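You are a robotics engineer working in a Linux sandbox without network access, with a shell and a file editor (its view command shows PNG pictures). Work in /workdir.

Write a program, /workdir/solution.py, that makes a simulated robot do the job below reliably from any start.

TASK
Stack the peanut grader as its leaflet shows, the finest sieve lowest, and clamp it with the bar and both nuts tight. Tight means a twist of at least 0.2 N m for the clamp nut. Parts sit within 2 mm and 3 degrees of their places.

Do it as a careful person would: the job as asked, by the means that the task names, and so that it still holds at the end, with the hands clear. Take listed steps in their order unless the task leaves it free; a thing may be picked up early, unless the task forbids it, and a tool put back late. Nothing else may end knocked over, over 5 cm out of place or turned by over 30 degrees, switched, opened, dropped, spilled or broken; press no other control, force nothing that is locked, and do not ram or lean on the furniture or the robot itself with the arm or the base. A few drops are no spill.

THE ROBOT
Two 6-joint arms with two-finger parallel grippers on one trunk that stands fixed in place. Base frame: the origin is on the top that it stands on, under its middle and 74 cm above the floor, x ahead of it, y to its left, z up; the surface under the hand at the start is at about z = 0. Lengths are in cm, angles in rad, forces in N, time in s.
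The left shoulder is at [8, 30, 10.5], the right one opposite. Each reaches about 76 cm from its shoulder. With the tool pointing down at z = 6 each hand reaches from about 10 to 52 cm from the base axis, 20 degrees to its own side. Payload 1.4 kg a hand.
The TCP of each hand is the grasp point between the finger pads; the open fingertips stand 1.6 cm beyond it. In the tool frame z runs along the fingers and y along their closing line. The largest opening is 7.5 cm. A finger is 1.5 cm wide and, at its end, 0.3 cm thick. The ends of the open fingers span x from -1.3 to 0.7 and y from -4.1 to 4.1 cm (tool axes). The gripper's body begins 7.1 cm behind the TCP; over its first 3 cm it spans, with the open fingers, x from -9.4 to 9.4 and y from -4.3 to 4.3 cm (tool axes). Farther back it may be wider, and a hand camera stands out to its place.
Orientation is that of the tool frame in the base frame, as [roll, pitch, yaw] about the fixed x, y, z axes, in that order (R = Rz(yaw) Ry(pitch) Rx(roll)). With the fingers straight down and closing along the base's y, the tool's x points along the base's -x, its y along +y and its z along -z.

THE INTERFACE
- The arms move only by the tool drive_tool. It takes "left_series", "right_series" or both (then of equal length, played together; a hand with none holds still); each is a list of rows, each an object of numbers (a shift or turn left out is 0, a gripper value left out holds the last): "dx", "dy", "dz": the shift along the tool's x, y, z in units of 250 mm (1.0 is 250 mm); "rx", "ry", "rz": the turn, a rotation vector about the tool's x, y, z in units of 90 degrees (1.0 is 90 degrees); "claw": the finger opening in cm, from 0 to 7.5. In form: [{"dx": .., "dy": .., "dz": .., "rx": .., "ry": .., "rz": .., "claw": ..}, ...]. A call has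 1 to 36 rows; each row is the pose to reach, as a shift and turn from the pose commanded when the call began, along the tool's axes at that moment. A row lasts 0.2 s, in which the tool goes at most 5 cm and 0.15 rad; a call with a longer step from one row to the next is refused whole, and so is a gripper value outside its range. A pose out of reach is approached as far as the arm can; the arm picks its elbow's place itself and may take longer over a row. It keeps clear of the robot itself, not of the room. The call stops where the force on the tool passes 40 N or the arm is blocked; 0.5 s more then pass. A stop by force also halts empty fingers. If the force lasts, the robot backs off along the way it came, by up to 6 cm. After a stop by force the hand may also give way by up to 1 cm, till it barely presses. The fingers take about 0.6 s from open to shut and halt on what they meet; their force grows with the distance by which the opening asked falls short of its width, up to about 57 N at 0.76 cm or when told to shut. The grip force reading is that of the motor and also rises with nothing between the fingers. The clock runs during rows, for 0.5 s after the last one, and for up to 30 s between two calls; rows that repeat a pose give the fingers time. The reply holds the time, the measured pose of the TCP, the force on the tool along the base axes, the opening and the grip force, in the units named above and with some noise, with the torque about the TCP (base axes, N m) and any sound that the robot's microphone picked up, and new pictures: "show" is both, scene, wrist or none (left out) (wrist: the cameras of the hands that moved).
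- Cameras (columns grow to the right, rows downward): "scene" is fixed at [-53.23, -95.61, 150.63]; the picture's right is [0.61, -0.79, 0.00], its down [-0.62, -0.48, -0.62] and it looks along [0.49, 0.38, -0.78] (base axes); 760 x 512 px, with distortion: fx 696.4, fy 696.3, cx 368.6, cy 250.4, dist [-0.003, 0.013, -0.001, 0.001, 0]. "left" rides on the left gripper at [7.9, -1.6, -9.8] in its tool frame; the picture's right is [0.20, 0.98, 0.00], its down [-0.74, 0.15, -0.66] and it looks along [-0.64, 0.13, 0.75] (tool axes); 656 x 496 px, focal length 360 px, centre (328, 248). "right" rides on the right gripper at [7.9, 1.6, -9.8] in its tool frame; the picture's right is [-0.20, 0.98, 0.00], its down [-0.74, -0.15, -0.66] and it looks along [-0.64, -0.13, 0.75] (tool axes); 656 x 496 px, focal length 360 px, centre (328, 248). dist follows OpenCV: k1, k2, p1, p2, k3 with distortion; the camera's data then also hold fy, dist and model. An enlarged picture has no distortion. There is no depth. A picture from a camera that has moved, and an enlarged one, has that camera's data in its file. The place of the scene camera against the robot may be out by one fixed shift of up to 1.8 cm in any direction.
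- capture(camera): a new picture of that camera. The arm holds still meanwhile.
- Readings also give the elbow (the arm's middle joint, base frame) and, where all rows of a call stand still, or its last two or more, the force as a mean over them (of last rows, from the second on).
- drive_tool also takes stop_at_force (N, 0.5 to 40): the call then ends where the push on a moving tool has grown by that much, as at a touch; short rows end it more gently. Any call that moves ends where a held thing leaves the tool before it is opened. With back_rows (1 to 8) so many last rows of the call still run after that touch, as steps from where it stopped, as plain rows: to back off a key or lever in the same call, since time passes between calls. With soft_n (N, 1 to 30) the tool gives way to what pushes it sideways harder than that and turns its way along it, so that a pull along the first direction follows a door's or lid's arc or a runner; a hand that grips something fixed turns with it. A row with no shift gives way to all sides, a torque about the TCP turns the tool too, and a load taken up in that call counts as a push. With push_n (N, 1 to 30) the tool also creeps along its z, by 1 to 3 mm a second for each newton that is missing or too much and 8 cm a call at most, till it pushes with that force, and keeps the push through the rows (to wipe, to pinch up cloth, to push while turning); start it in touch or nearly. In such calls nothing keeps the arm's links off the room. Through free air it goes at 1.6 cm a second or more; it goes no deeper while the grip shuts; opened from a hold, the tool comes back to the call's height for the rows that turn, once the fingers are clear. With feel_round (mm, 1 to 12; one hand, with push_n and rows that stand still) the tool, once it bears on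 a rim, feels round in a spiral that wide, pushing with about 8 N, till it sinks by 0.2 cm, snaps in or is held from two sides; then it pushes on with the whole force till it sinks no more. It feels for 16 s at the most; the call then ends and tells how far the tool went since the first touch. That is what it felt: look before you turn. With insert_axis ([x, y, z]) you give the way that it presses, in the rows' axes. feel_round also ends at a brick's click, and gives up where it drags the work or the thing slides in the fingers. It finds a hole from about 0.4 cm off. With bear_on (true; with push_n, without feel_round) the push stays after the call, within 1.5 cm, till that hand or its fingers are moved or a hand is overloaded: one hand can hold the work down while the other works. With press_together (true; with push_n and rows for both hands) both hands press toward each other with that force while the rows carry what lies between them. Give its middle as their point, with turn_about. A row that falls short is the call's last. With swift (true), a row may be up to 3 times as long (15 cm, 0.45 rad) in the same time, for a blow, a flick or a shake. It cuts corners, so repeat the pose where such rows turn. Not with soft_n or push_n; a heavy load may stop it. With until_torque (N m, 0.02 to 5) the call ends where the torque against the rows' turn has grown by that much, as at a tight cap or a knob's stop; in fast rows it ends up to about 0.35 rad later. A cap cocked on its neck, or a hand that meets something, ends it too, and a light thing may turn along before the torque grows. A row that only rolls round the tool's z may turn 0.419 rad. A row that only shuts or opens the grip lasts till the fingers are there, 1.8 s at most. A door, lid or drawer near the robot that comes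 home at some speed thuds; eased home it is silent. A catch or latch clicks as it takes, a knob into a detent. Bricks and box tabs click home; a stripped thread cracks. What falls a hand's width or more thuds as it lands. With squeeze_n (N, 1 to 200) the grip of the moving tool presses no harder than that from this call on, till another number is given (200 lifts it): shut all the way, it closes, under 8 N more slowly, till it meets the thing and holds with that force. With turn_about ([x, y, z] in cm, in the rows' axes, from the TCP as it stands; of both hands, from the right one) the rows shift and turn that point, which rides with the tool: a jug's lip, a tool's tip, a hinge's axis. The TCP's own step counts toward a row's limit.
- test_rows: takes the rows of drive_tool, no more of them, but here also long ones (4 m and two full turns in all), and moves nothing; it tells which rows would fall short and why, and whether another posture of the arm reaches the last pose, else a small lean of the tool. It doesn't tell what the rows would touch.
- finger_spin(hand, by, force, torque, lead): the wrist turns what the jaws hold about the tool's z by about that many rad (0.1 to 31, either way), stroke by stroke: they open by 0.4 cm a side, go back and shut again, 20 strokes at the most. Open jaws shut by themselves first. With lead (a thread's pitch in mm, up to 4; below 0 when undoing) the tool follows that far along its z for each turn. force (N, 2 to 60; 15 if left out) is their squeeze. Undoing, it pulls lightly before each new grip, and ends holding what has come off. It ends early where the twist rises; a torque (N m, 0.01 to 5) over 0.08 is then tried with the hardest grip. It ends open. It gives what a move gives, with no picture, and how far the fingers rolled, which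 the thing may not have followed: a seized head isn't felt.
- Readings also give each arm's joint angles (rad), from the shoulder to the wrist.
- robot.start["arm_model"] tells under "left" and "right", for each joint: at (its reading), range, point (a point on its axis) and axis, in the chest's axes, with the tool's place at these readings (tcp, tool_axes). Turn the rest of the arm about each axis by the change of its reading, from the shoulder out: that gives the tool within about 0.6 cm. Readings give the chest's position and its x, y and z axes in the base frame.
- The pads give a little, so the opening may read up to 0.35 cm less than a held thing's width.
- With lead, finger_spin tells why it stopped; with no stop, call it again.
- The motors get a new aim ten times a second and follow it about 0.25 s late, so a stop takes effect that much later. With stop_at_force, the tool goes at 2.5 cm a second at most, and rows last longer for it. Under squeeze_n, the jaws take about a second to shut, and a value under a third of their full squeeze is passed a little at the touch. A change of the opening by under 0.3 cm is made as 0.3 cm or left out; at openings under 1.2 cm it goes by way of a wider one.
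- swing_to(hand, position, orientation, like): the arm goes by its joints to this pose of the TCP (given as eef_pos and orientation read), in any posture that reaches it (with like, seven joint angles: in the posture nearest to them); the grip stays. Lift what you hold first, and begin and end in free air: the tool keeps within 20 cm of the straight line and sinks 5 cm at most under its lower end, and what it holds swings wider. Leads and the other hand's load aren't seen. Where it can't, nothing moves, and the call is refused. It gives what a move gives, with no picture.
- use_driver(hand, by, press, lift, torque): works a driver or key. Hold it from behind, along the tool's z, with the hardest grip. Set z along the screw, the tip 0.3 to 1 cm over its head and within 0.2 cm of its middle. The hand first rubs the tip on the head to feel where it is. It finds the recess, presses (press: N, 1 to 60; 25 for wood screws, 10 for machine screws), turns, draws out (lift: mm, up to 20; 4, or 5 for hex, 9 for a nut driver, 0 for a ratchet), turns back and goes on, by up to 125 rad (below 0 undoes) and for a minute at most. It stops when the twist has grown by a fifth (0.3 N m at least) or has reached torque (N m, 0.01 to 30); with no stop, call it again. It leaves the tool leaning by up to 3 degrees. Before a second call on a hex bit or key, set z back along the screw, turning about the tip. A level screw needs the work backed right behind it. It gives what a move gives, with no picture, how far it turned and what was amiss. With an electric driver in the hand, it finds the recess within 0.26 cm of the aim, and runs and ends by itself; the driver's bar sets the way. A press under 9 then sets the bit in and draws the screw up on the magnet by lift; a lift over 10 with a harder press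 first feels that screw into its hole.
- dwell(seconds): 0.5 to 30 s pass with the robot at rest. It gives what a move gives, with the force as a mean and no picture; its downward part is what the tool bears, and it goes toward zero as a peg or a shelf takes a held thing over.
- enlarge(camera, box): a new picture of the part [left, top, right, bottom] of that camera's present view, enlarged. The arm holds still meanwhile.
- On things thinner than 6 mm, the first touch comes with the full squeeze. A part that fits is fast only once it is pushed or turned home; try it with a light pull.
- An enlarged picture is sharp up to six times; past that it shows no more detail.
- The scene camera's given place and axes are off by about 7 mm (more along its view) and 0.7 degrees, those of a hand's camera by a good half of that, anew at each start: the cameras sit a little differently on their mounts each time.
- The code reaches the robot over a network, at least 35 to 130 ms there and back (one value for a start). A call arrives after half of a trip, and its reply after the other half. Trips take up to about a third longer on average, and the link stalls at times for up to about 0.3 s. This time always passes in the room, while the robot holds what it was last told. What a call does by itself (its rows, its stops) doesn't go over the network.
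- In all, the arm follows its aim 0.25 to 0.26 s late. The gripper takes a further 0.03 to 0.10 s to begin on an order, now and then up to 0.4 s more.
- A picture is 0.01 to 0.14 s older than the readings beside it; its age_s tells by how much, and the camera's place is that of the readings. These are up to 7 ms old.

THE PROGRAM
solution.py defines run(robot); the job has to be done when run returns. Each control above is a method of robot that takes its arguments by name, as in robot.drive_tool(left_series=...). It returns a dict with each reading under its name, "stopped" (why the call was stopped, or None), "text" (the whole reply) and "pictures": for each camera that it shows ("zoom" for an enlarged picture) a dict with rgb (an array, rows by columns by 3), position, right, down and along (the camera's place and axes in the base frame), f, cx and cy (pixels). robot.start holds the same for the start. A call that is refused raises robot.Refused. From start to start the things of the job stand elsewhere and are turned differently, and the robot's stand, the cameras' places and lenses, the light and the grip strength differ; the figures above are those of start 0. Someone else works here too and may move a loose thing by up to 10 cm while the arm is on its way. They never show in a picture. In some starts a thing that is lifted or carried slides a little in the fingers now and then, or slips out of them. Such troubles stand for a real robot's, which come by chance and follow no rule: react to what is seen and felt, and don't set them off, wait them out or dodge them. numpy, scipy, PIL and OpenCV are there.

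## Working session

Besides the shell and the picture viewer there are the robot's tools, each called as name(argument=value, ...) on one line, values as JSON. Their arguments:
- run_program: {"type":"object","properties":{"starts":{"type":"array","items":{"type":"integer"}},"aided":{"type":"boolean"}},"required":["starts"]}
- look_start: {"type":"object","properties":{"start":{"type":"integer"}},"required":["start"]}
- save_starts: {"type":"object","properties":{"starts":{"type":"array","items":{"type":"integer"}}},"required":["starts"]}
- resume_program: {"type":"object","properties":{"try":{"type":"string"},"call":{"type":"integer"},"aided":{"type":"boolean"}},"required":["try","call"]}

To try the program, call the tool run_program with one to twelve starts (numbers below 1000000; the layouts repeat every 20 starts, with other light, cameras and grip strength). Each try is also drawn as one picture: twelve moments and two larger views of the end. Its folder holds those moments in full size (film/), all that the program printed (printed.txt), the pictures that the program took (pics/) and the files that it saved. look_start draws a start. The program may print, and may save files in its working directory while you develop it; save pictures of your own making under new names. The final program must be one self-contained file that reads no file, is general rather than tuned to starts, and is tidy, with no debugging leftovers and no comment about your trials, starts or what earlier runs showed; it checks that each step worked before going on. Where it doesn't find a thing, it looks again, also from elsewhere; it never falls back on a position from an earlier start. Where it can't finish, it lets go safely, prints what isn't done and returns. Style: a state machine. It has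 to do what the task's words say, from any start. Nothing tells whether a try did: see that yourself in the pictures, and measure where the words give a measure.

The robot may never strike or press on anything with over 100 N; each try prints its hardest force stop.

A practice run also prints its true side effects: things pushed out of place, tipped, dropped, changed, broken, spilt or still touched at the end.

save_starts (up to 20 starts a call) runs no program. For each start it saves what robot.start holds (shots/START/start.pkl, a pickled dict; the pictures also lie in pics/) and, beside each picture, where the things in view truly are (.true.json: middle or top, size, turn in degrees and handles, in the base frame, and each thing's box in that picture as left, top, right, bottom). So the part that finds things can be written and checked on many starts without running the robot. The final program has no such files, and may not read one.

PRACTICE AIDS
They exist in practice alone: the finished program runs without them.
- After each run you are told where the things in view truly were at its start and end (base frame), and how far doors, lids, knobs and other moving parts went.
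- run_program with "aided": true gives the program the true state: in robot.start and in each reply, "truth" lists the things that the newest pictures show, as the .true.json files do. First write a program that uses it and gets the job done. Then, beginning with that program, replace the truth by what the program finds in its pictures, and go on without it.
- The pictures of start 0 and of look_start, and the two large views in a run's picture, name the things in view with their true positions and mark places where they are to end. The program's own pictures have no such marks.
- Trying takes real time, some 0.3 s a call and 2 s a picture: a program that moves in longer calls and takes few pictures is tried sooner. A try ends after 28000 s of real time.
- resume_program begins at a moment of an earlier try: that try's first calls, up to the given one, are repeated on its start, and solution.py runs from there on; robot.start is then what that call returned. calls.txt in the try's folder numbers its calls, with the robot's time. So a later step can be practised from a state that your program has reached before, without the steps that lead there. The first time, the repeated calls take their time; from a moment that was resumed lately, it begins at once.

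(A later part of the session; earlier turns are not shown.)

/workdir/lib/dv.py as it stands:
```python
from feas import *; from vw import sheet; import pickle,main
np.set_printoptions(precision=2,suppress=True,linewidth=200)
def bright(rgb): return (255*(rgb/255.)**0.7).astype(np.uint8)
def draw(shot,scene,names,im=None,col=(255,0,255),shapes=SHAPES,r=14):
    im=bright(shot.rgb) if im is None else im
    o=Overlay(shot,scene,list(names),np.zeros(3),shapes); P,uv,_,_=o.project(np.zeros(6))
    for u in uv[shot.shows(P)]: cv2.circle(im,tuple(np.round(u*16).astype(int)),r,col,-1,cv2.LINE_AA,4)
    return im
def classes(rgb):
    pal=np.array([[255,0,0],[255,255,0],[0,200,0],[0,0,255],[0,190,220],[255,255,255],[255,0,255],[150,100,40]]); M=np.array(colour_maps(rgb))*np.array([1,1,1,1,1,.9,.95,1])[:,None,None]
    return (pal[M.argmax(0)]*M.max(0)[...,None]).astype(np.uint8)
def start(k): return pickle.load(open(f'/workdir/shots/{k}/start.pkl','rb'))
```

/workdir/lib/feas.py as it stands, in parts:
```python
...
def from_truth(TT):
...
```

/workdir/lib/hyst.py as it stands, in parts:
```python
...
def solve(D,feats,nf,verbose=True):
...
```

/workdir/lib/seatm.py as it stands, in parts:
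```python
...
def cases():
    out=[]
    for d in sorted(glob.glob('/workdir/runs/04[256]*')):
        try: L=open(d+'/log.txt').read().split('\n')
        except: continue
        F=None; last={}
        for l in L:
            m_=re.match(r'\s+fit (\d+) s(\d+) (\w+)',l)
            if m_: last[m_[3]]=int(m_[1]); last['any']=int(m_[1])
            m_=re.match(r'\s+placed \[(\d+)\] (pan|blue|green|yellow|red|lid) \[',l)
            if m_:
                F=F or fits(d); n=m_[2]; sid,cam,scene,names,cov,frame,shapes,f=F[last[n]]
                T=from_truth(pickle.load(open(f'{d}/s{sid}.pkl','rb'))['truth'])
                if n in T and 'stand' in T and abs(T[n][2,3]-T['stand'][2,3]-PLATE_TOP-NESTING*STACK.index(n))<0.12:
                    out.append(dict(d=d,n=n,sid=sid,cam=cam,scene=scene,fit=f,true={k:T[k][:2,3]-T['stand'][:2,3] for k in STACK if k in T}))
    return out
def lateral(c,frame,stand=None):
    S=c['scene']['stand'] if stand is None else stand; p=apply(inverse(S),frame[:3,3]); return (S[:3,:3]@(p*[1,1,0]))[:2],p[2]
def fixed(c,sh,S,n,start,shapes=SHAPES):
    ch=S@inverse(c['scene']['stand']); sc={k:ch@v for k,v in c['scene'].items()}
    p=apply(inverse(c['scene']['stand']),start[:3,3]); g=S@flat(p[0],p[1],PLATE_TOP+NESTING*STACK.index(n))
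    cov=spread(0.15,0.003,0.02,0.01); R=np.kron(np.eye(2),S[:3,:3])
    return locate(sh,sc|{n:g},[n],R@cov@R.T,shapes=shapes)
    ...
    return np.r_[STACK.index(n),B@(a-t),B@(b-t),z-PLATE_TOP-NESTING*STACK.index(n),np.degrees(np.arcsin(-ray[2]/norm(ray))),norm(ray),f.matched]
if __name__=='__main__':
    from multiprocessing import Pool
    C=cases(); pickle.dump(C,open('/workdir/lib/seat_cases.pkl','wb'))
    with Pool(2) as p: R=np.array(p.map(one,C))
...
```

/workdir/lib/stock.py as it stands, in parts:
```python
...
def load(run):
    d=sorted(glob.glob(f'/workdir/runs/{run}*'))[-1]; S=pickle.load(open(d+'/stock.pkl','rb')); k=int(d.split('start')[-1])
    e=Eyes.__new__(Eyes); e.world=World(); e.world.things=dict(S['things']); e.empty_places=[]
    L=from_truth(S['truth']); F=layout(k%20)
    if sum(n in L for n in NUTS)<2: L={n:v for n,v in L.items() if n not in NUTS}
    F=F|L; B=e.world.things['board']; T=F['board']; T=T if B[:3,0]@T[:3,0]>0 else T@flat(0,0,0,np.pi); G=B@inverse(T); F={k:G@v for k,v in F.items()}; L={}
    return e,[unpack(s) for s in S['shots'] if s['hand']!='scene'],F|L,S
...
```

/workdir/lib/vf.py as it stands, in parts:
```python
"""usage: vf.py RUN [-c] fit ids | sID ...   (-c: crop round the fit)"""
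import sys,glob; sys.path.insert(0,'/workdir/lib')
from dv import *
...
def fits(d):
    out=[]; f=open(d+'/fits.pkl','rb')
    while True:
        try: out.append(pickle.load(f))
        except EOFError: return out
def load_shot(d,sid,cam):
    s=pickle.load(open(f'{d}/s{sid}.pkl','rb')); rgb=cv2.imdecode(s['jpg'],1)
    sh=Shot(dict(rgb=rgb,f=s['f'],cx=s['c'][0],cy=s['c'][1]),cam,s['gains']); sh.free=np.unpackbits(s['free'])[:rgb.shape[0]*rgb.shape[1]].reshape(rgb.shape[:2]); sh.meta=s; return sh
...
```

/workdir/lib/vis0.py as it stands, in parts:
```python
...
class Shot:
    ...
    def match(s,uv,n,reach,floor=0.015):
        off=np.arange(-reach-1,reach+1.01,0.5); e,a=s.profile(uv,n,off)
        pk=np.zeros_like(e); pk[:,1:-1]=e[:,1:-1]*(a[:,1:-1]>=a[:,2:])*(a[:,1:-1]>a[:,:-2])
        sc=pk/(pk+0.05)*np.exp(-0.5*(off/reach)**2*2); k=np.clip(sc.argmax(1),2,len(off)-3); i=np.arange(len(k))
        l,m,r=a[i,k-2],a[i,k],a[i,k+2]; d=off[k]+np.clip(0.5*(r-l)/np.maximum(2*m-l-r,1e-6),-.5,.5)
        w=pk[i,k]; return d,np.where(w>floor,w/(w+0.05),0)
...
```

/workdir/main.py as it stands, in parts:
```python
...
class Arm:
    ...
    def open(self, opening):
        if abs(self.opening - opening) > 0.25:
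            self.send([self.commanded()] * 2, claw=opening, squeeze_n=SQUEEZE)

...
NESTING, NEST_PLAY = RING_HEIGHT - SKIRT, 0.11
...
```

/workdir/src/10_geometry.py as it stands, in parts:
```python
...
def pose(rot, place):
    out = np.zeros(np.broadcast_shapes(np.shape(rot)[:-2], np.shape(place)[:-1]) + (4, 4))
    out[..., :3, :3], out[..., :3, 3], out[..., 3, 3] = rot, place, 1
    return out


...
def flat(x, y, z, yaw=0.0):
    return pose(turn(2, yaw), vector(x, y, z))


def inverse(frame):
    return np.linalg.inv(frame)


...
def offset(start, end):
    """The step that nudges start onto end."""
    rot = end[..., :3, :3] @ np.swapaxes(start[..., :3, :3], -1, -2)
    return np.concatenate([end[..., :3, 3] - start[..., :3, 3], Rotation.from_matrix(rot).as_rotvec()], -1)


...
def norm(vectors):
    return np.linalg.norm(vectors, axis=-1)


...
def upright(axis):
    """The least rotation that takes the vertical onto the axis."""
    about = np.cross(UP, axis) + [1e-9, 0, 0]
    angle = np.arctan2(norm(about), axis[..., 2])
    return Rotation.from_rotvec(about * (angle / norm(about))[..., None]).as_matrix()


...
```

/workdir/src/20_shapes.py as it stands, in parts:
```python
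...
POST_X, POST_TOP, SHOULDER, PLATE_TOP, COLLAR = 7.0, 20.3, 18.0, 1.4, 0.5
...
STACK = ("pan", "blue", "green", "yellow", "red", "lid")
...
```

```bash
cd /workdir && cat > lib/sightm.py <<'EOF'
"""offline: the sights at the seat (lower / centre) against the truth"""
import sys,re,glob; sys.path.insert(0,'/workdir/lib')
from vf import *
from feas import from_truth
def vec(s): return np.array([float(x) for x in s.split()])
rows=[]
for d in sorted(glob.glob('/workdir/runs/04[0256]*')):
    L=open(d+'/log.txt').read().split('\n')
    if not any('TRUE' in l for l in L): continue
    F=None; last={}; st=None; pend=None
    for l in L:
        m_=re.match(r'(\w+) ([\w ]+) \[(\d+)\] t=',l)
        if m_: st=(m_[1],m_[2])
        m_=re.match(r'\s+fit (\d+) s(\d+) (\w+)',l)
        if m_: last[m_[3]]=int(m_[1])
        m_=re.match(r'\s+sight \[(\d+)\] \[(.*?)\] \[(.*?)\]',l)
        if m_ and st[0] in('lower','centre','align') and st[1] in STACK:
            F=F or fits(d); n=st[1]; sid,cam,scene,names,cov,frame,shapes,f=F[last[n]]
            T=from_truth(pickle.load(open(f'{d}/s{sid}.pkl','rb'))['truth'])
            if n in T and 'stand' in T:
                t=T[n][:3,3]-T['stand'][:3,3]-[0,0,PLATE_TOP+NESTING*STACK.index(n)]
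                if norm(t[:2])<0.8 and t[2]<2:
                    e=-vec(m_[2]); ray=f.frame[:3,3]-cam[:3,3]
                    rows.append(dict(d=d[-12:],st=st[0],n=n,e=e,tilt=vec(m_[3]),t=t,ray=ray/norm(ray),dist=norm(ray),sid=sid,lf=last[n],sf=last.get('stand',last.get('posts'))))
pickle.dump(rows,open('/workdir/lib/sight_cases.pkl','wb'))
for st in('align','lower','centre'):
  for n in STACK:
    R=[]
    for r in rows:
        if r['st']==st and r['n']==n:
            h=r['ray'][:2]/norm(r['ray'][:2]); B=np.array([h,[-h[1],h[0]]])
            R.append(np.r_[B@(r['e']-r['t'])[:2],r['e'][2]-r['t'][2],r['t'][2],np.degrees(np.arcsin(-r['ray'][2])),r['dist'],B@r['t'][:2]])
    R=np.array(R)
    if len(R)>3: print(st,n,len(R),'mean',R.mean(0),'sd',R.std(0),'corr %.2f'%np.corrcoef(R[:,0],R[:,2])[0,1])
EOF
python lib/sightm.py
```

```text
align pan 63 mean [ 0.06  0.01  0.    1.23 17.82 13.46 -0.09 -0.03] sd [ 0.11  0.09  0.06  0.41 10.01  0.42  0.14  0.14] corr -0.72
align blue 62 mean [ 0.02  0.02  0.02  1.31 12.27 13.42 -0.02  0.  ] sd [0.07 0.06 0.04 0.34 3.75 0.46 0.12 0.13] corr -0.51
align green 69 mean [-0.01 -0.03  0.04  1.25 13.07 13.27 -0.02  0.03] sd [0.08 0.08 0.04 0.32 2.05 0.41 0.11 0.11] corr -0.48
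align yellow 81 mean [ 0.    0.01  0.05  1.27 16.55 13.3  -0.04  0.02] sd [0.18 0.08 0.08 0.35 6.47 0.55 0.21 0.13] corr -0.68
align red 96 mean [ 0.    0.06  0.04  1.22 25.49 13.47 -0.02 -0.04] sd [0.11 0.09 0.12 0.36 3.33 0.43 0.13 0.12] corr -0.13
align lid 64 mean [ 0.   -0.02 -0.04  1.35 20.47 13.37 -0.04  0.02] sd [0.08 0.07 0.05 0.34 7.19 0.45 0.13 0.12] corr -0.60
lower pan 28 mean [ 0.11  0.01  0.01  0.04 17.14 13.45  0.01  0.01] sd [0.12 0.1  0.05 0.11 9.88 0.41 0.07 0.05] corr -0.67
lower blue 28 mean [ 0.04  0.01 -0.02  0.05 11.87 13.48  0.06  0.02] sd [0.11 0.09 0.04 0.11 3.62 0.49 0.08 0.09] corr 0.02
lower green 32 mean [-0.05 -0.    0.04  0.02 12.8  13.32  0.08  0.02] sd [0.12 0.07 0.06 0.12 2.1  0.41 0.12 0.07] corr 0.30
lower yellow 33 mean [-0.02  0.01  0.02  0.07 16.33 13.32  0.04  0.04] sd [0.18 0.09 0.08 0.19 6.79 0.56 0.15 0.13] corr -0.31
lower red 45 mean [ 0.05  0.06  0.03  0.   24.93 13.5   0.01 -0.06] sd [0.14 0.09 0.09 0.12 3.53 0.43 0.17 0.1 ] corr -0.54
lower lid 27 mean [ 0.04 -0.01 -0.06  0.   20.33 13.35 -0.02 -0.  ] sd [0.09 0.06 0.07 0.02 7.15 0.44 0.11 0.09] corr -0.54
centre blue 25 mean [ 0.08  0.01 -0.    0.16 13.36 13.25 -0.06 -0.01] sd [0.09 0.09 0.05 0.1  2.14 0.44 0.1  0.06] corr -0.72
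centre green 24 mean [-0.11  0.04 -0.    0.18 12.57 13.25  0.09 -0.01] sd [0.16 0.08 0.06 0.15 1.26 0.41 0.16 0.07] corr 0.03
centre yellow 29 mean [-0.11  0.01  0.05  0.13 16.07 13.43  0.06  0.02] sd [0.2  0.1  0.09 0.13 4.24 0.47 0.14 0.1 ] corr -0.83
centre red 24 mean [ 0.07  0.05 -0.03  0.18 24.64 13.42 -0.07 -0.06] sd [0.11 0.09 0.08 0.12 4.05 0.48 0.13 0.11] corr -0.28
centre lid 13 mean [ 0.03 -0.01 -0.01  0.25 17.83 13.46 -0.05  0.  ] sd [0.09 0.08 0.1  0.14 7.03 0.5  0.1  0.06] corr 0.21
```

```bash
cd /workdir && cat > lib/sightm2.py <<'EOF'
import pickle,numpy as np
np.set_printoptions(precision=2,suppress=True,linewidth=200,floatmode='fixed',sign=' ')
rows=pickle.load(open('/workdir/lib/sight_cases.pkl','rb'))
from itertools import groupby
for (d,n),g in groupby(rows,key=lambda r:(r['d'],r['n'])):
    g=list(g)
    if sum(r['st']=='lower' for r in g)<2 or n=='pan': continue
    print(d,n)
    for r in g:
        if r['st']=='align': continue
        h=r['ray'][:2]/np.linalg.norm(r['ray'][:2]); B=np.array([h,[-h[1],h[0]]])
        print('    ',r['st'].ljust(6),'az %4.0f'%np.degrees(np.arctan2(h[1],h[0])),'est',B@r['e'][:2],'true',B@r['t'][:2],'z %.2f'%r['t'][2],'err',B@(r['e']-r['t'])[:2],r['sid'],r['lf'],r['sf'])
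EOF
python lib/sightm2.py
```

```text
/040_start62 red
     lower  az   67 est [ 0.06 -0.05] true [ 0.13 -0.05] z -0.05 err [-0.07  0.00] 93 580 582
     lower  az   42 est [ 0.09 -0.00] true [ 0.14  0.01] z -0.05 err [-0.05 -0.01] 103 602 603
     lower  az   47 est [-0.01 -0.01] true [ 0.06 -0.21] z -0.05 err [-0.07  0.21] 116 638 640
     lower  az   47 est [ 0.07 -0.06] true [-0.15 -0.28] z -0.05 err [ 0.22  0.22] 126 659 660
     lower  az   42 est [ 0.00 -0.04] true [-0.27 -0.30] z -0.05 err [ 0.27  0.25] 136 679 680
     lower  az   62 est [ 0.08  0.07] true [-0.26 -0.14] z -0.05 err [ 0.34  0.21] 146 706 708
     centre az   61 est [-0.05  0.01] true [-0.35 -0.19] z 0.25 err [ 0.30  0.20] 147 710 712
     lower  az   62 est [ 0.05 -0.04] true [-0.22 -0.23] z -0.05 err [ 0.27  0.19] 157 737 739
     lower  az   62 est [-0.05  0.01] true [-0.35 -0.19] z -0.05 err [ 0.30  0.20] 167 764 766
/040_start70 green
     lower  az   64 est [-0.01 -0.08] true [ 0.13 -0.05] z 0.05 err [-0.15 -0.04] 62 504 505
     lower  az  -55 est [-0.02 -0.01] true [ 0.00  0.00] z -0.05 err [-0.02 -0.01] 72 526 527
/040_start70 yellow
     lower  az  -60 est [ 0.01  0.05] true [ 0.05  0.09] z 0.00 err [-0.04 -0.03] 84 562 563
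     lower  az  -50 est [-0.05  0.15] true [-0.15  0.13] z 0.00 err [ 0.11  0.02] 96 590 591
     centre az  -50 est [ 0.04  0.05] true [ 0.00  0.00] z 0.00 err [ 0.04  0.05] 97 592 593
/040_start83 blue
     lower  az  -22 est [-0.06  0.04] true [ 0.15  0.17] z 0.10 err [-0.21 -0.13] 49 480 481
     lower  az  -22 est [ 0.14  0.16] true [ 0.24  0.21] z 0.40 err [-0.10 -0.04] 59 503 504
     centre az  -23 est [ 0.02  0.05] true [ 0.05  0.13] z 0.20 err [-0.03 -0.08] 60 506 507
/040_start87 red
     lower  az  -55 est [ 0.02  0.07] true [ 0.14  0.02] z -0.05 err [-0.12  0.04] 86 535 536
     lower  az   37 est [-0.01 -0.01] true [-0.36  0.02] z 0.05 err [ 0.35 -0.03] 96 556 557
042_start104 blue
     lower  az  -63 est [ 0.00  0.11] true [ 0.22 -0.00] z 0.30 err [-0.22  0.11] 49 435 436
     centre az  -64 est [ 0.04  0.09] true [ 0.22  0.00] z -0.00 err [-0.19  0.09] 50 437 438
     centre az  -64 est [ 0.11  0.05] true [ 0.18 -0.09] z -0.00 err [-0.07  0.13] 51 439 440
     lower  az   59 est [ 0.11 -0.13] true [ 0.00  0.00] z -0.00 err [ 0.11 -0.13] 61 462 463
     centre az   59 est [ 0.01 -0.07] true [-0.14  0.03] z 0.20 err [ 0.14 -0.10] 62 465 466
042_start105 green
     lower  az   68 est [ 0.01 -0.04] true [ 0.19  0.08] z -0.05 err [-0.18 -0.12] 66 477 478
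     lower  az  -48 est [-0.01  0.06] true [-0.07 -0.07] z -0.05 err [ 0.06  0.14] 76 499 500
042_start112 yellow
     lower  az   23 est [-0.04  0.01] true [ 0.22  0.01] z 0.00 err [-0.26 -0.01] 75 507 508
     lower  az  -23 est [ 0.06 -0.04] true [ 0.04 -0.09] z 0.00 err [ 0.02  0.05] 86 541 542
042_start113 red
     lower  az  -10 est [ 0.18 -0.05] true [ 0.23 -0.16] z -0.05 err [-0.05  0.11] 92 623 624
     centre az  -10 est [ 0.06 -0.02] true [ 0.12 -0.08] z 0.25 err [-0.05  0.06] 93 626 627
     lower  az  -31 est [ 0.16 -0.01] true [ 0.02 -0.22] z -0.05 err [ 0.14  0.21] 104 649 650
     centre az  -31 est [ 0.02 -0.01] true [-0.21 -0.24] z 0.45 err [ 0.23  0.23] 105 652 653
     centre az  -31 est [-0.03 -0.02] true [-0.21 -0.24] z 0.15 err [ 0.18  0.22] 106 655 656
     lower  az  -11 est [ 0.15 -0.10] true [ 0.24 -0.16] z 0.55 err [-0.08  0.05] 117 678 679
     lower  az  -11 est [ 0.22 -0.15] true [-0.08 -0.12] z 0.05 err [ 0.30 -0.03] 124 698 699
     centre az  -11 est [-0.18  0.03] true [-0.31  0.04] z 0.25 err [ 0.14 -0.01] 125 701 703
     centre az  -11 est [-0.10 -0.01] true [-0.12  0.08] z 0.25 err [ 0.02 -0.09] 126 704 706
045_start143 green
     lower  az  -32 est [-0.03  0.17] true [ 0.26  0.16] z 0.25 err [-0.29  0.01] 61 488 489
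     centre az  -32 est [-0.05  0.17] true [ 0.17  0.11] z 0.35 err [-0.22  0.06] 62 493 494
     centre az  -32 est [ 0.05  0.10] true [ 0.22  0.02] z 0.05 err [-0.17  0.08] 63 498 499
     lower  az  -37 est [-0.11  0.11] true [ 0.08  0.06] z 0.05 err [-0.19  0.05] 75 535 536
     centre az  -36 est [-0.11  0.08] true [ 0.14 -0.02] z 0.05 err [-0.25  0.10] 76 540 541
     centre az  -36 est [-0.14  0.06] true [ 0.14 -0.02] z 0.05 err [-0.28  0.08] 77 545 546
045_start143 yellow
     lower  az  -32 est [ 0.19  0.45] true [-0.38  0.23] z 0.70 err [ 0.57  0.21] 90 596 597
     lower  az  -32 est [ 0.27  0.66] true [-0.18  0.48] z 0.70 err [ 0.45  0.18] 93 614 615
     lower  az  -32 est [-0.20  0.08] true [ 0.17  0.11] z 0.00 err [-0.37 -0.03] 98 636 637
     centre az  -32 est [-0.22  0.05] true [ 0.17  0.10] z 0.00 err [-0.39 -0.05] 99 639 640
     centre az  -32 est [-0.12  0.03] true [ 0.22  0.02] z 0.00 err [-0.35  0.01] 100 642 643
     lower  az  -26 est [ 0.23  0.18] true [ 0.46  0.22] z 0.40 err [-0.24 -0.04] 111 670 671
     centre az  -28 est [-0.14  0.16] true [ 0.53  0.28] z 0.50 err [-0.67 -0.12] 112 673 674
     lower  az   -7 est [-0.21  0.00] true [ 0.17  0.22] z 0.00 err [-0.39 -0.22] 133 741 742
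     centre az   -8 est [-0.15  0.01] true [ 0.27  0.24] z 0.00 err [-0.42 -0.23] 134 746 747
     centre az   -7 est [-0.16  0.05] true [ 0.28  0.14] z 0.00 err [-0.44 -0.09] 135 749 750
     lower  az  -26 est [-0.31  0.23] true [-0.18  0.14] z 0.00 err [-0.13  0.09] 145 773 774
     centre az  -26 est [-0.06  0.16] true [ 0.09  0.04] z 0.00 err [-0.15  0.12] 146 778 779
     centre az  -26 est [-0.29  0.06] true [ 0.13 -0.05] z 0.10 err [-0.43  0.10] 147 783 784
046_start129 lid
     lower  az   27 est [-0.04  0.08] true [ 0.31  0.18] z 0.00 err [-0.35 -0.10] 106 667 668
     lower  az    8 est [ 0.27  0.11] true [ 0.22  0.17] z 0.00 err [ 0.04 -0.07] 118 696 697
     centre az    8 est [-0.00 -0.09] true [ 0.00  0.00] z 0.50 err [-0.00 -0.09] 119 698 699
     centre az    8 est [ 0.00  0.00] true [ 0.01  0.10] z 0.40 err [-0.01 -0.10] 120 700 702
046_start133 green
     lower  az   14 est [-0.09  0.07] true [ 0.12  0.07] z -0.05 err [-0.22  0.00] 62 527 528
     centre az   14 est [-0.16  0.10] true [ 0.12  0.07] z 0.15 err [-0.28  0.03] 63 532 533
     centre az   14 est [-0.02  0.07] true [ 0.22  0.05] z 0.05 err [-0.24  0.02] 64 537 538
     lower  az  -18 est [ 0.06  0.08] true [-0.03  0.10] z 0.05 err [ 0.09 -0.01] 75 568 569
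046_start148 green
     lower  az   58 est [-0.01  0.05] true [ 0.08  0.05] z -0.05 err [-0.09 -0.00] 62 505 506
     lower  az  -59 est [ 0.01  0.05] true [ 0.00  0.00] z 0.05 err [ 0.01  0.05] 72 530 532
046_start156 red
     lower  az  -67 est [-0.00  0.10] true [ 0.04  0.09] z -0.05 err [-0.04  0.01] 91 617 618
     lower  az   66 est [-0.12  0.01] true [-0.14 -0.17] z 0.05 err [ 0.03  0.19] 102 643 645
     centre az   66 est [-0.02 -0.11] true [-0.01 -0.22] z 0.05 err [-0.01  0.12] 103 647 649
     centre az   66 est [-0.07  0.01] true [ 0.04 -0.09] z 0.15 err [-0.11  0.10] 104 651 653
     lower  az   67 est [ 0.12 -0.01] true [ 0.13 -0.05] z -0.05 err [-0.01  0.04] 115 677 679
     centre az   66 est [-0.08 -0.01] true [-0.05 -0.13] z 0.15 err [-0.03  0.12] 116 681 683
     lower  az   66 est [-0.08 -0.05] true [-0.05 -0.13] z 0.05 err [-0.03  0.09] 126 702 704
     lower  az   66 est [ 0.04 -0.06] true [ 0.08 -0.18] z -0.05 err [-0.04  0.12] 137 729 731
     lower  az   42 est [ 0.43 -0.09] true [ 0.71 -0.10] z 0.45 err [-0.28  0.01] 148 756 757
     lower  az   42 est [ 0.18  0.02] true [ 0.22 -0.06] z 0.05 err [-0.04  0.08] 151 766 768
     centre az   43 est [ 0.01  0.11] true [ 0.07  0.07] z 0.05 err [-0.06  0.04] 152 770 772
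     centre az   42 est [ 0.09 -0.06] true [ 0.07 -0.07] z 0.05 err [ 0.02  0.01] 153 774 776
     lower  az   66 est [-0.23  0.02] true [-0.18 -0.08] z 0.05 err [-0.04  0.10] 164 803 805
     centre az   66 est [-0.02 -0.08] true [-0.01 -0.22] z 0.05 err [-0.01  0.14] 165 807 809
     lower  az   67 est [ 0.06 -0.02] true [-0.05 -0.13] z 0.05 err [ 0.11  0.11] 176 834 836
```

```bash
cd /workdir && export OMP_NUM_THREADS=1 OPENBLAS_NUM_THREADS=1 && cat > lib/seatm2.py <<'EOF'
import sys; sys.path.insert(0,'/workdir/lib')
from seatm import *
C=pickle.load(open('/workdir/lib/seat_cases.pkl','rb'))
def two(c):
    sh=load_shot(c['d'],c['sid'],c['cam']); n=c['n']; S=c['scene']['stand']
    a,z=lateral(c,c['fit'].frame); f=fixed(c,sh,S,n,c['fit'].frame); b,_=lateral(c,f.frame)
    # gaussian conditioning instead of a new fit
    fit=c['fit']; seat=S@flat(0,0,PLATE_TOP+NESTING*STACK.index(n)); R=np.kron(np.eye(2),S[:3,:3])
    found=inverse(S)@fit.frame; e=offset(flat(0,0,PLATE_TOP+NESTING*STACK.index(n)),pose(upright(found[:3,2]),found[:3,3])); V=R.T@fit.covariance@R
    g=e[:2]-V[:2,2:5]@np.linalg.solve(V[2:5,2:5],e[2:5]); g=(S[:3,:3]@np.r_[g,0])[:2]
    return a,b,g,z
if __name__=='__main__':
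    from multiprocessing import Pool
    with Pool(2) as p: R=p.map(two,C)
    pickle.dump(R,open('/workdir/lib/seat_res.pkl','wb'))
    for n in STACK:
        I=[i for i,c in enumerate(C) if c['n']==n]; t=np.array([C[i]['true'][n] for i in I])
        E=[np.array([R[i][k] for i in I]) for k in range(3)]
        print(n,len(I),'rms err free/fixed/cond',[round(float(np.sqrt(((e-t)**2).sum(1).mean())),3) for e in E],'true rms %.3f'%np.sqrt((t**2).sum(1).mean()),
          'fixed>.14 %.2f >.16 %.2f'%((norm(E[1])>.14).mean(),(norm(E[1])>.16).mean()),'free>.16 %.2f'%(norm(E[0])>.16).mean())
EOF
time python lib/seatm2.py
```

```text
pan 21 rms err free/fixed/cond [0.078, 0.07, 0.068] true rms 0.076 fixed>.14 0.05 >.16 0.05 free>.16 0.05
blue 22 rms err free/fixed/cond [0.09, 0.066, 0.067] true rms 0.119 fixed>.14 0.23 >.16 0.09 free>.16 0.14
green 28 rms err free/fixed/cond [0.102, 0.074, 0.073] true rms 0.132 fixed>.14 0.36 >.16 0.32 free>.16 0.29
yellow 26 rms err free/fixed/cond [0.078, 0.061, 0.061] true rms 0.158 fixed>.14 0.31 >.16 0.27 free>.16 0.23
red 39 rms err free/fixed/cond [0.148, 0.065, 0.063] true rms 0.160 fixed>.14 0.51 >.16 0.44 free>.16 0.54
lid 24 rms err free/fixed/cond [0.067, 0.135, 0.139] true rms 0.147 fixed>.14 0.71 >.16 0.54 free>.16 0.17
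real	0m18.466s
user	0m32.651s
sys	0m2.077s
```

```bash
cd /workdir && cat > lib/seatm3.py <<'EOF'
import sys; sys.path.insert(0,'/workdir/lib')
from seatm import *
C=pickle.load(open('/workdir/lib/seat_cases.pkl','rb')); R=pickle.load(open('/workdir/lib/seat_res.pkl','rb'))
np.set_printoptions(precision=2,suppress=True,linewidth=220,floatmode='fixed',sign=' ')
D={}
for d in sorted({c['d'] for c in C}):
    fs=sorted(glob.glob(d+'/s[0-9]*.pkl'),key=lambda f:int(f.split('/s')[-1][:-4])); K={}
    for f in fs[-12:]:
        t=pickle.load(open(f,'rb'))['truth']
        if t: K|=from_truth(t)
    line=d[-12:]
    for n in STACK:
        I=[i for i,c in enumerate(C) if c['d']==d and c['n']==n]
        if not I or n not in K or 'stand' not in K: continue
        i=I[-1]; est=R[i][0 if n=='lid' else 2]; end=K[n][:2,3]-K['stand'][:2,3]
        if norm(end)>1: continue
        D.setdefault(n,[]).append(np.r_[norm(est),norm(end),norm(end-est),norm(end-C[i]['true'][n])])
        line+=f' {n[:3]}{len(I)} {norm(est):.2f}>{norm(end):.2f}'
    print(line)
for n,v in D.items(): print(n,'rms est, end, end-est, end-true',np.sqrt((np.array(v)**2).mean(0)).round(3).tolist())
EOF
python lib/seatm3.py
```

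```text
042_start104 pan1 0.05>0.00 blu3 0.12>0.10 gre1 0.04>0.00 yel1 0.11>0.00 red1 0.02>0.10 lid1 0.06>0.10
042_start105 pan1 0.17>0.10 blu1 0.16>0.14 gre3 0.02>0.14 yel1 0.13>0.22 red1 0.08>0.20 lid1 0.07>0.30
042_start109 pan1 0.05>0.00
042_start112 pan1 0.02>0.10 blu1 0.15>0.10 gre1 0.19>0.20 yel3 0.06>0.20 red1 0.09>0.32 lid1 0.13>0.32
042_start113 pan1 0.07>0.10 blu1 0.10>0.20 gre1 0.07>0.20 yel1 0.20>0.10 red5 0.19>0.10 lid2 0.09>0.10
042_start117 pan1 0.10>0.00 blu1 0.06>0.00 gre1 0.06>0.10 yel1 0.15>0.10 red1 0.08>0.10 lid1 0.02>0.00
042_start126 pan1 0.09>0.10 blu1 0.08>0.14 gre1 0.12>0.14 yel1 0.09>0.10 red1 0.09>0.10 lid1 0.05>0.10
045_start109 pan1 0.08>0.00 blu1 0.11>0.00 gre1 0.07>0.10 yel1 0.02>0.14 red1 0.28>0.22 lid1 0.15>0.22
045_start140 pan1 0.13>0.10 blu1 0.06>0.10 gre1 0.03>0.10 yel1 0.11>0.14 red1 0.05>0.00 lid1 0.01>0.00
045_start142 pan1 0.08>0.00 blu1 0.11>0.10 gre1 0.10>0.00 yel1 0.08>0.00 red1 0.03>0.00 lid1 0.04>0.00
045_start143 pan1 0.04>0.10 blu1 0.15>0.10 gre3 0.09>0.10 yel5 0.06>0.00 red1 0.03>0.14 lid1 0.12>0.14
045_start147 pan1 0.08>0.10 blu1 0.06>0.00 gre1 0.10>0.00 yel1 0.13>0.10 red1 0.01>0.10 lid1 0.15>0.20
045_start151 pan1 0.06>0.00 blu1 0.06>0.10 gre1 0.04>0.10 yel1 0.09>0.00 red1 0.04>0.10 lid1 0.12>0.10
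045_start154 pan1 0.04>0.00 blu1 0.08>0.10 gre1 0.10>0.10 yel1 0.02>0.00 red1 0.07>0.10 lid1 0.09>0.10
046_start129 pan1 0.10>0.14 blu1 0.12>0.14 gre1 0.13>0.14 yel1 0.07>0.22 red1 0.27>0.22 lid3 0.10>0.28
046_start133 pan1 0.05>0.00 blu1 0.07>0.14 gre3 0.14>0.14 yel1 0.05>0.14 red1 0.09>0.10 lid2 0.12>0.10
046_start148 pan1 0.04>0.00 blu1 0.04>0.10 gre3 0.06>0.00 yel1 0.10>0.10 red2 0.09>0.00 lid1 0.06>0.10
046_start150 pan1 0.02>0.00 blu1 0.11>0.10 gre1 0.08>0.10 yel1 0.12>0.20 red1 0.12>0.30 lid1 0.11>0.40
046_start155 pan1 0.02>0.10 blu1 0.09>0.14 gre1 0.10>0.14 yel1 0.05>0.14 red1 0.14>0.14 lid1 0.12>0.14
046_start156 pan1 0.12>0.14 blu1 0.07>0.14 gre1 0.09>0.20 yel1 0.11>0.20 red15 0.21>0.14 lid1 0.01>0.00
046_start159 pan1 0.06>0.10 blu1 0.10>0.10 gre1 0.06>0.10 yel1 0.09>0.10 red1 0.09>0.14 lid1 0.08>0.10
pan rms est, end, end-est, end-true [0.079, 0.079, 0.117, 0.1]
blue rms est, end, end-est, end-true [0.1, 0.114, 0.126, 0.132]
green rms est, end, end-est, end-true [0.094, 0.122, 0.157, 0.147]
yellow rms est, end, end-est, end-true [0.102, 0.134, 0.17, 0.166]
red rms est, end, end-est, end-true [0.127, 0.157, 0.193, 0.182]
lid rms est, end, end-est, end-true [0.095, 0.179, 0.166, 0.173]
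```

```bash
cd /workdir && cat > lib/seatm4.py <<'EOF'
import sys; sys.path.insert(0,'/workdir/lib')
from seatm import *
C=pickle.load(open('/workdir/lib/seat_cases.pkl','rb')); R=pickle.load(open('/workdir/lib/seat_res.pkl','rb'))
np.set_printoptions(precision=2,suppress=True,linewidth=220,floatmode='fixed',sign=' ')
D={}
for d in sorted({c['d'] for c in C}):
    J=[i for i,c in enumerate(C) if c['d']==d and c['n']=='lid']
    if not J: continue
    K=C[J[-1]]['true']; line=d[-12:]
    for n in STACK:
        I=[i for i,c in enumerate(C) if c['d']==d and c['n']==n]
        if not I or n not in K: continue
        i=I[-1]; est=R[i][0 if n=='lid' else 2]; end=K[n]
        D.setdefault(n,[]).append(np.r_[norm(est),norm(end),norm(end-est),norm(end-C[i]['true'][n])])
        line+=f' {n[:3]}{len(I)} {norm(est):.2f}>{norm(end):.2f}'
    print(line)
for n,v in D.items(): print(n,'rms est, at lid, -est, -true',np.sqrt((np.array(v)**2).mean(0)).round(3).tolist())
EOF
python lib/seatm4.py; cat ends049.txt | cut -c1-600; python lib/bayes.py ends049.txt
```

```text
042_start104 pan1 0.05>0.00 blu3 0.12>0.10 gre1 0.04>0.10 yel1 0.11>0.00 red1 0.02>0.00 lid1 0.06>0.00
042_start105 pan1 0.17>0.10 blu1 0.16>0.14 gre3 0.02>0.14 yel1 0.13>0.10 red1 0.08>0.00 lid1 0.07>0.10
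042_start112 pan1 0.02>0.00 blu1 0.15>0.10 gre1 0.19>0.00 yel3 0.06>0.10 red1 0.09>0.14 lid1 0.13>0.14
042_start113 pan1 0.07>0.10 blu1 0.10>0.20 gre1 0.07>0.20 yel1 0.20>0.10 red5 0.19>0.10 lid2 0.09>0.10
042_start117 pan1 0.10>0.00 blu1 0.06>0.00 gre1 0.06>0.10 yel1 0.15>0.10 red1 0.08>0.10 lid1 0.02>0.00
042_start126 pan1 0.09>0.10 blu1 0.08>0.10 gre1 0.12>0.14 yel1 0.09>0.10 red1 0.09>0.00 lid1 0.05>0.10
045_start109 pan1 0.08>0.00 blu1 0.11>0.00 gre1 0.07>0.10 yel1 0.02>0.10 red1 0.28>0.20 lid1 0.15>0.14
045_start140 pan1 0.13>0.10 blu1 0.06>0.10 gre1 0.03>0.10 yel1 0.11>0.00 red1 0.05>0.00 lid1 0.01>0.10
045_start142 pan1 0.08>0.00 blu1 0.11>0.10 gre1 0.10>0.00 yel1 0.08>0.00 red1 0.03>0.00 lid1 0.04>0.00
045_start143 pan1 0.04>0.00 blu1 0.15>0.10 gre3 0.09>0.10 yel5 0.06>0.10 red1 0.03>0.00 lid1 0.12>0.14
045_start147 pan1 0.08>0.00 blu1 0.06>0.00 gre1 0.10>0.00 yel1 0.13>0.00 red1 0.01>0.10 lid1 0.15>0.20
045_start151 pan1 0.06>0.00 blu1 0.06>0.10 gre1 0.04>0.10 yel1 0.09>0.10 red1 0.04>0.00 lid1 0.12>0.00
045_start154 pan1 0.04>0.10 blu1 0.08>0.10 gre1 0.10>0.10 yel1 0.02>0.00 red1 0.07>0.00 lid1 0.09>0.10
046_start129 pan1 0.10>0.00 blu1 0.12>0.00 gre1 0.13>0.10 yel1 0.07>0.14 red1 0.27>0.14 lid3 0.10>0.10
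046_start133 pan1 0.05>0.10 blu1 0.07>0.10 gre3 0.14>0.10 yel1 0.05>0.00 red1 0.09>0.10 lid2 0.12>0.10
046_start148 pan1 0.04>0.00 blu1 0.04>0.10 gre3 0.06>0.00 yel1 0.10>0.00 red2 0.09>0.00 lid1 0.06>0.00
046_start150 pan1 0.02>0.10 blu1 0.11>0.10 gre1 0.08>0.00 yel1 0.12>0.10 red1 0.12>0.14 lid1 0.11>0.20
046_start155 pan1 0.02>0.10 blu1 0.09>0.14 gre1 0.10>0.10 yel1 0.05>0.14 red1 0.14>0.14 lid1 0.12>0.14
046_start156 pan1 0.12>0.14 blu1 0.07>0.14 gre1 0.09>0.20 yel1 0.11>0.20 red15 0.21>0.10 lid1 0.01>0.00
046_start159 pan1 0.06>0.10 blu1 0.10>0.10 gre1 0.06>0.10 yel1 0.09>0.10 red1 0.09>0.14 lid1 0.08>0.10
pan rms est, at lid, -est, -true [0.08, 0.074, 0.121, 0.107]
blue rms est, at lid, -est, -true [0.1, 0.105, 0.12, 0.124]
green rms est, at lid, -est, -true [0.094, 0.107, 0.138, 0.126]
yellow rms est, at lid, -est, -true [0.102, 0.095, 0.137, 0.136]
red rms est, at lid, -est, -true [0.127, 0.097, 0.124, 0.11]
lid rms est, at lid, -est, -true [0.095, 0.11, 0.062, 0.0]
209 grader stand middle [43.3, -3.4 catch pan middle [43.3, -3.4 blue sieve middle [43.3, -3.4 green sieve middle [43.3, -3.5 yellow sieve middle [43.4, -3.4 red sieve middle [43.5, -3.5 grader lid middle [43.5, -3.5 clamp nut middle [50.3, -2.8 clamp nut middle [36.4, -4.1
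212 grader stand middle [41.6, 6.7 catch pan middle [41.5, 6.8 blue sieve middle [41.5, 6.7 green sieve middle [41.5, 6.7 yellow sieve middle [41.5, 6.7 red sieve middle [41.5, 6.7 grader lid middle [41.5, 6.7 clamp nut middle [48.5, 7.0 clamp nut middle [34.6, 6.5
213 grader stand middle [37.7, 1.9 catch pan middle [37.7, 1.9 blue sieve middle [37.7, 1.9 green sieve middle [37.6, 1.9 yellow sieve middle [37.5, 2.0 red sieve middle [37.5, 2.0 grader lid middle [37.5, 1.9 clamp nut middle [44.6, 1.3 clamp nut middle [30.7, 2.5
201 grader stand middle [35.4, -6.5 catch pan middle [35.4, -6.4 blue sieve middle [35.5, -6.4 green sieve middle [35.5, -6.4 yellow sieve middle [35.4, -6.4 red sieve middle [35.4, -6.4 grader lid middle [35.5, -6.3 clamp nut middle [42.4, -6.6 clamp nut middle [28.4, -6.3
217 grader stand middle [37.7, 0.1 catch pan middle [37.7, 0.1 blue sieve middle [37.7, 0.0 green sieve middle [37.7, 0.0 yellow sieve middle [37.7, 0.1 red sieve middle [37.7, 0.2 grader lid middle [37.7, 0.2 clamp nut middle [31.2, -2.4 clamp nut middle [44.3, 2.6
210 grader stand middle [43.9, 0.8 catch pan middle [43.9, 0.8 blue sieve middle [43.9, 0.7 green sieve middle [43.9, 0.7 yellow sieve middle [43.9, 0.7 red sieve middle [43.9, 0.7 grader lid middle [44.0, 0.7 clamp nut middle [43.2, 7.8 clamp nut middle [44.6, -6.2
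203 grader stand middle [40.2, -14.2 catch pan middle [40.1, -14.2 blue sieve middle [40.1, -14.2 green sieve middle [40.0, -14.2 yellow sieve middle [40.0, -14.2 red sieve middle [40.1, -14.2 grader lid middle [40.1, -14.2 clamp nut middle [44.8, -19.5 clamp nut middle [35.5, -9.0
209 4 mean offsets [0.05 0.06 0.06 0.09 0.19 0.19] max 0.20 P(>0.2) 0.41
212 58 mean offsets [0.11 0.07 0.07 0.07 0.08 0.08] max 0.12 P(>0.2) 0.00
213 3 mean offsets [0.03 0.02 0.08 0.18 0.2  0.16] max 0.21 P(>0.2) 0.72
201 10 mean offsets [0.08 0.1  0.1  0.06 0.08 0.15] max 0.15 P(>0.2) 0.00
217 78 mean offsets [0.05 0.1  0.1  0.04 0.09 0.09] max 0.13 P(>0.2) 0.00
210 90 mean offsets [0.04 0.09 0.09 0.1  0.1  0.12] max 0.14 P(>0.2) 0.01
203 34 mean offsets [0.07 0.07 0.15 0.15 0.08 0.08] max 0.17 P(>0.2) 0.08
0.05 rounded max .1/.14/.2/.22/more [4.3091e-01 4.9717e-01 4.2650e-02 2.9000e-02 2.7000e-04] P(true>0.2) 0.00083
0.06 rounded max .1/.14/.2/.22/more [0.30054 0.53824 0.08773 0.0719  0.00159] P(true>0.2) 0.00802
0.07 rounded max .1/.14/.2/.22/more [0.21099 0.5243  0.12765 0.13025 0.00681] P(true>0.2) 0.03075
0.08 rounded max .1/.14/.2/.22/more [0.15161 0.48743 0.15778 0.18648 0.0167 ] P(true>0.2) 0.06988
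0.09 rounded max .1/.14/.2/.22/more [0.11128 0.43662 0.18044 0.24035 0.03131] P(true>0.2) 0.12243
0.1 rounded max .1/.14/.2/.22/more [0.08438 0.39669 0.1886  0.27967 0.05066] P(true>0.2) 0.17811
```

```bash
cd /workdir && sed -n 1,110p src/10_geometry.py | grep -n "def \|\"\"\"" ; grep -n "def nearest_within" -A8 src/*.py; grep -n "def offset" -A8 src/*.py; grep -n "class Plan" -A16 src/40_plans.py; grep -n "seat_tool" src/*.py; cat lib/ed.py
```

```text
8:def turn(axis, angle):
9:    """The rotation about the x, y or z axis (0, 1, 2)."""
18:def pose(rot, place):
24:def vector(*parts):
28:def flat(x, y, z, yaw=0.0):
32:def inverse(frame):
36:def apply(frame, points):
37:    """Points given in a frame, in the axes that the frame itself is given in."""
42:def shifted(frame, by):
46:def nudged(frame, step):
47:    """The frame shifted by step[:3] and turned about its origin by step[3:], in base axes."""
52:def offset(start, end):
53:    """The step that nudges start onto end."""
58:def straight(start, end, shift=2.5, twist=0.09):
59:    """Poses along the straight way to end, no more than shift and twist apart."""
65:def through(start, corners, shift, twist=0.09):
66:    """Poses along straight ways from corner to corner."""
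70:def norm(vectors):
74:def nearest_within(point, centre, radius):
78:def wrap(angle, period=2 * np.pi):
82:def bearing(vectors):
86:def slant(frame):
87:    """The angle between a frame's z axis and the vertical."""
91:def upright(axis):
92:    """The least rotation that takes the vertical onto the axis."""
98:def leaning(heading, lean, roll=0.0):
99:    """The tool's orientation with the fingers leaning from straight down toward a heading."""
103:def from_params(params):
104:    """The tool pose for x, y, z, heading, lean and roll."""
108:def to_params(tool):
src/10_geometry.py:74:def nearest_within(point, centre, radius):
src/10_geometry.py-75-    return centre + (point - centre) * min(1, radius / (norm(point - centre) + 1e-9))
src/10_geometry.py-76-
src/10_geometry.py-77-
src/10_geometry.py-78-def wrap(angle, period=2 * np.pi):
src/10_geometry.py-79-    return (angle + period / 2) % period - period / 2
src/10_geometry.py-80-
src/10_geometry.py-81-
src/10_geometry.py-82-def bearing(vectors):
src/10_geometry.py:52:def offset(start, end):
src/10_geometry.py-53-    """The step that nudges start onto end."""
src/10_geometry.py-54-    rot = end[..., :3, :3] @ np.swapaxes(start[..., :3, :3], -1, -2)
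src/10_geometry.py-55-    return np.concatenate([end[..., :3, 3] - start[..., :3, 3], Rotation.from_matrix(rot).as_rotvec()], -1)
src/10_geometry.py-56-
src/10_geometry.py-57-
src/10_geometry.py-58-def straight(start, end, shift=2.5, twist=0.09):
src/10_geometry.py-59-    """Poses along the straight way to end, no more than shift and twist apart."""
src/10_geometry.py-60-    step = offset(start, end)
src/80_job.py:280:    def seat_tool(self, stand):
src/80_job.py:292:        self.target = self.seat_tool(self.world.things["stand"] if stand is None else stand)
src/80_job.py:307:        self.target = self.seat_tool(stand)
def sub(path,*pairs):
    p='/workdir/src/'+path+'.py'; s=open(p).read()
    for a,b in zip(pairs[::2],pairs[1::2]):
        assert s.count(a)==1,(path,s.count(a),a[:70]); s=s.replace(a,b)
    open(p,'w').write(s)
def method(path,name,text):
    """replace a def (method or function) by text"""
    import re
    p='/workdir/src/'+path+'.py'; s=open(p).read()
    m=re.search(r'^( *)def '+name+r'\(',s,re.M); assert m,name
    ind=len(m.group(1)); lines=s[m.start():].split('\n'); n=1
    while n<len(lines) and (not lines[n].strip() or len(lines[n])-len(lines[n].lstrip())>ind): n+=1
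    while not lines[n-1].strip(): n-=1
    open(p,'w').write(s[:m.start()]+text.strip('\n')+'\n'+'\n'.join(lines[n:]))
```

```bash
cd /workdir && grep -n "Plan" src/40_plans.py | head; sed -n '/^class Plan/,/^$/p;' src/40_plans.py; grep -n -B2 -A16 "^class Transfer\|^class .*:" src/40_plans.py | sed -n 1,60p; grep -n "def relax" -A10 src/60_arm.py
```

```text
10-
11-@dataclass
12:class Transfer:
13-    """One pick and place. The goal is the thing's seat, or a stop on the way where the grip can change.
14-
15-    Lean, side and heading give the grip at the pick; hold is the tool's pose at the goal, in the goal's axes.
16-    """
17-    name: str
18-    arm: "Arm"
19-    lean: float
20-    side: float
21-    heading: float
22-    goal: np.ndarray
23-    hold: np.ndarray
24-    final: bool
25-    troubles: int = 0
26-
27-
28-@dataclass
29:class Stroke:
30-    """The arc of headings along which a hand turns a nut down."""
31-    arm: "Arm"
32-    lean: float
33-    first: float
34-    last: float
35-    merit: float
36-
37-    def tools(self, nut):
38-        count = int((self.first - self.last) / (6 * DEG)) + 2
39-        return grip_pose(NUTS[0], nut, np.linspace(self.first, self.last, count), self.lean)
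40-
41-
42-def way_back(tools):
43-    """The way of the open fingers back along a stroke: raised, so that their tips don't catch on the bar."""
44-    return shifted(tools, np.outer(RAISED * np.minimum(np.arange(len(tools)) / 2, 1), UP))[::-1]
45-
142:    def relax(self):
143-        """Stop pushing: command the pose that the arm has."""
144-        self.send([self.reading])
145-
146-    def open(self, opening):
147-        if abs(self.opening - opening) > 0.25:
148-            self.send([self.commanded()] * 2, claw=opening, squeeze_n=SQUEEZE)
149-
150-    def shut(self, squeeze=SQUEEZE):
151-        self.send([self.commanded()] * 2, claw=0, squeeze_n=squeeze)
152-
```

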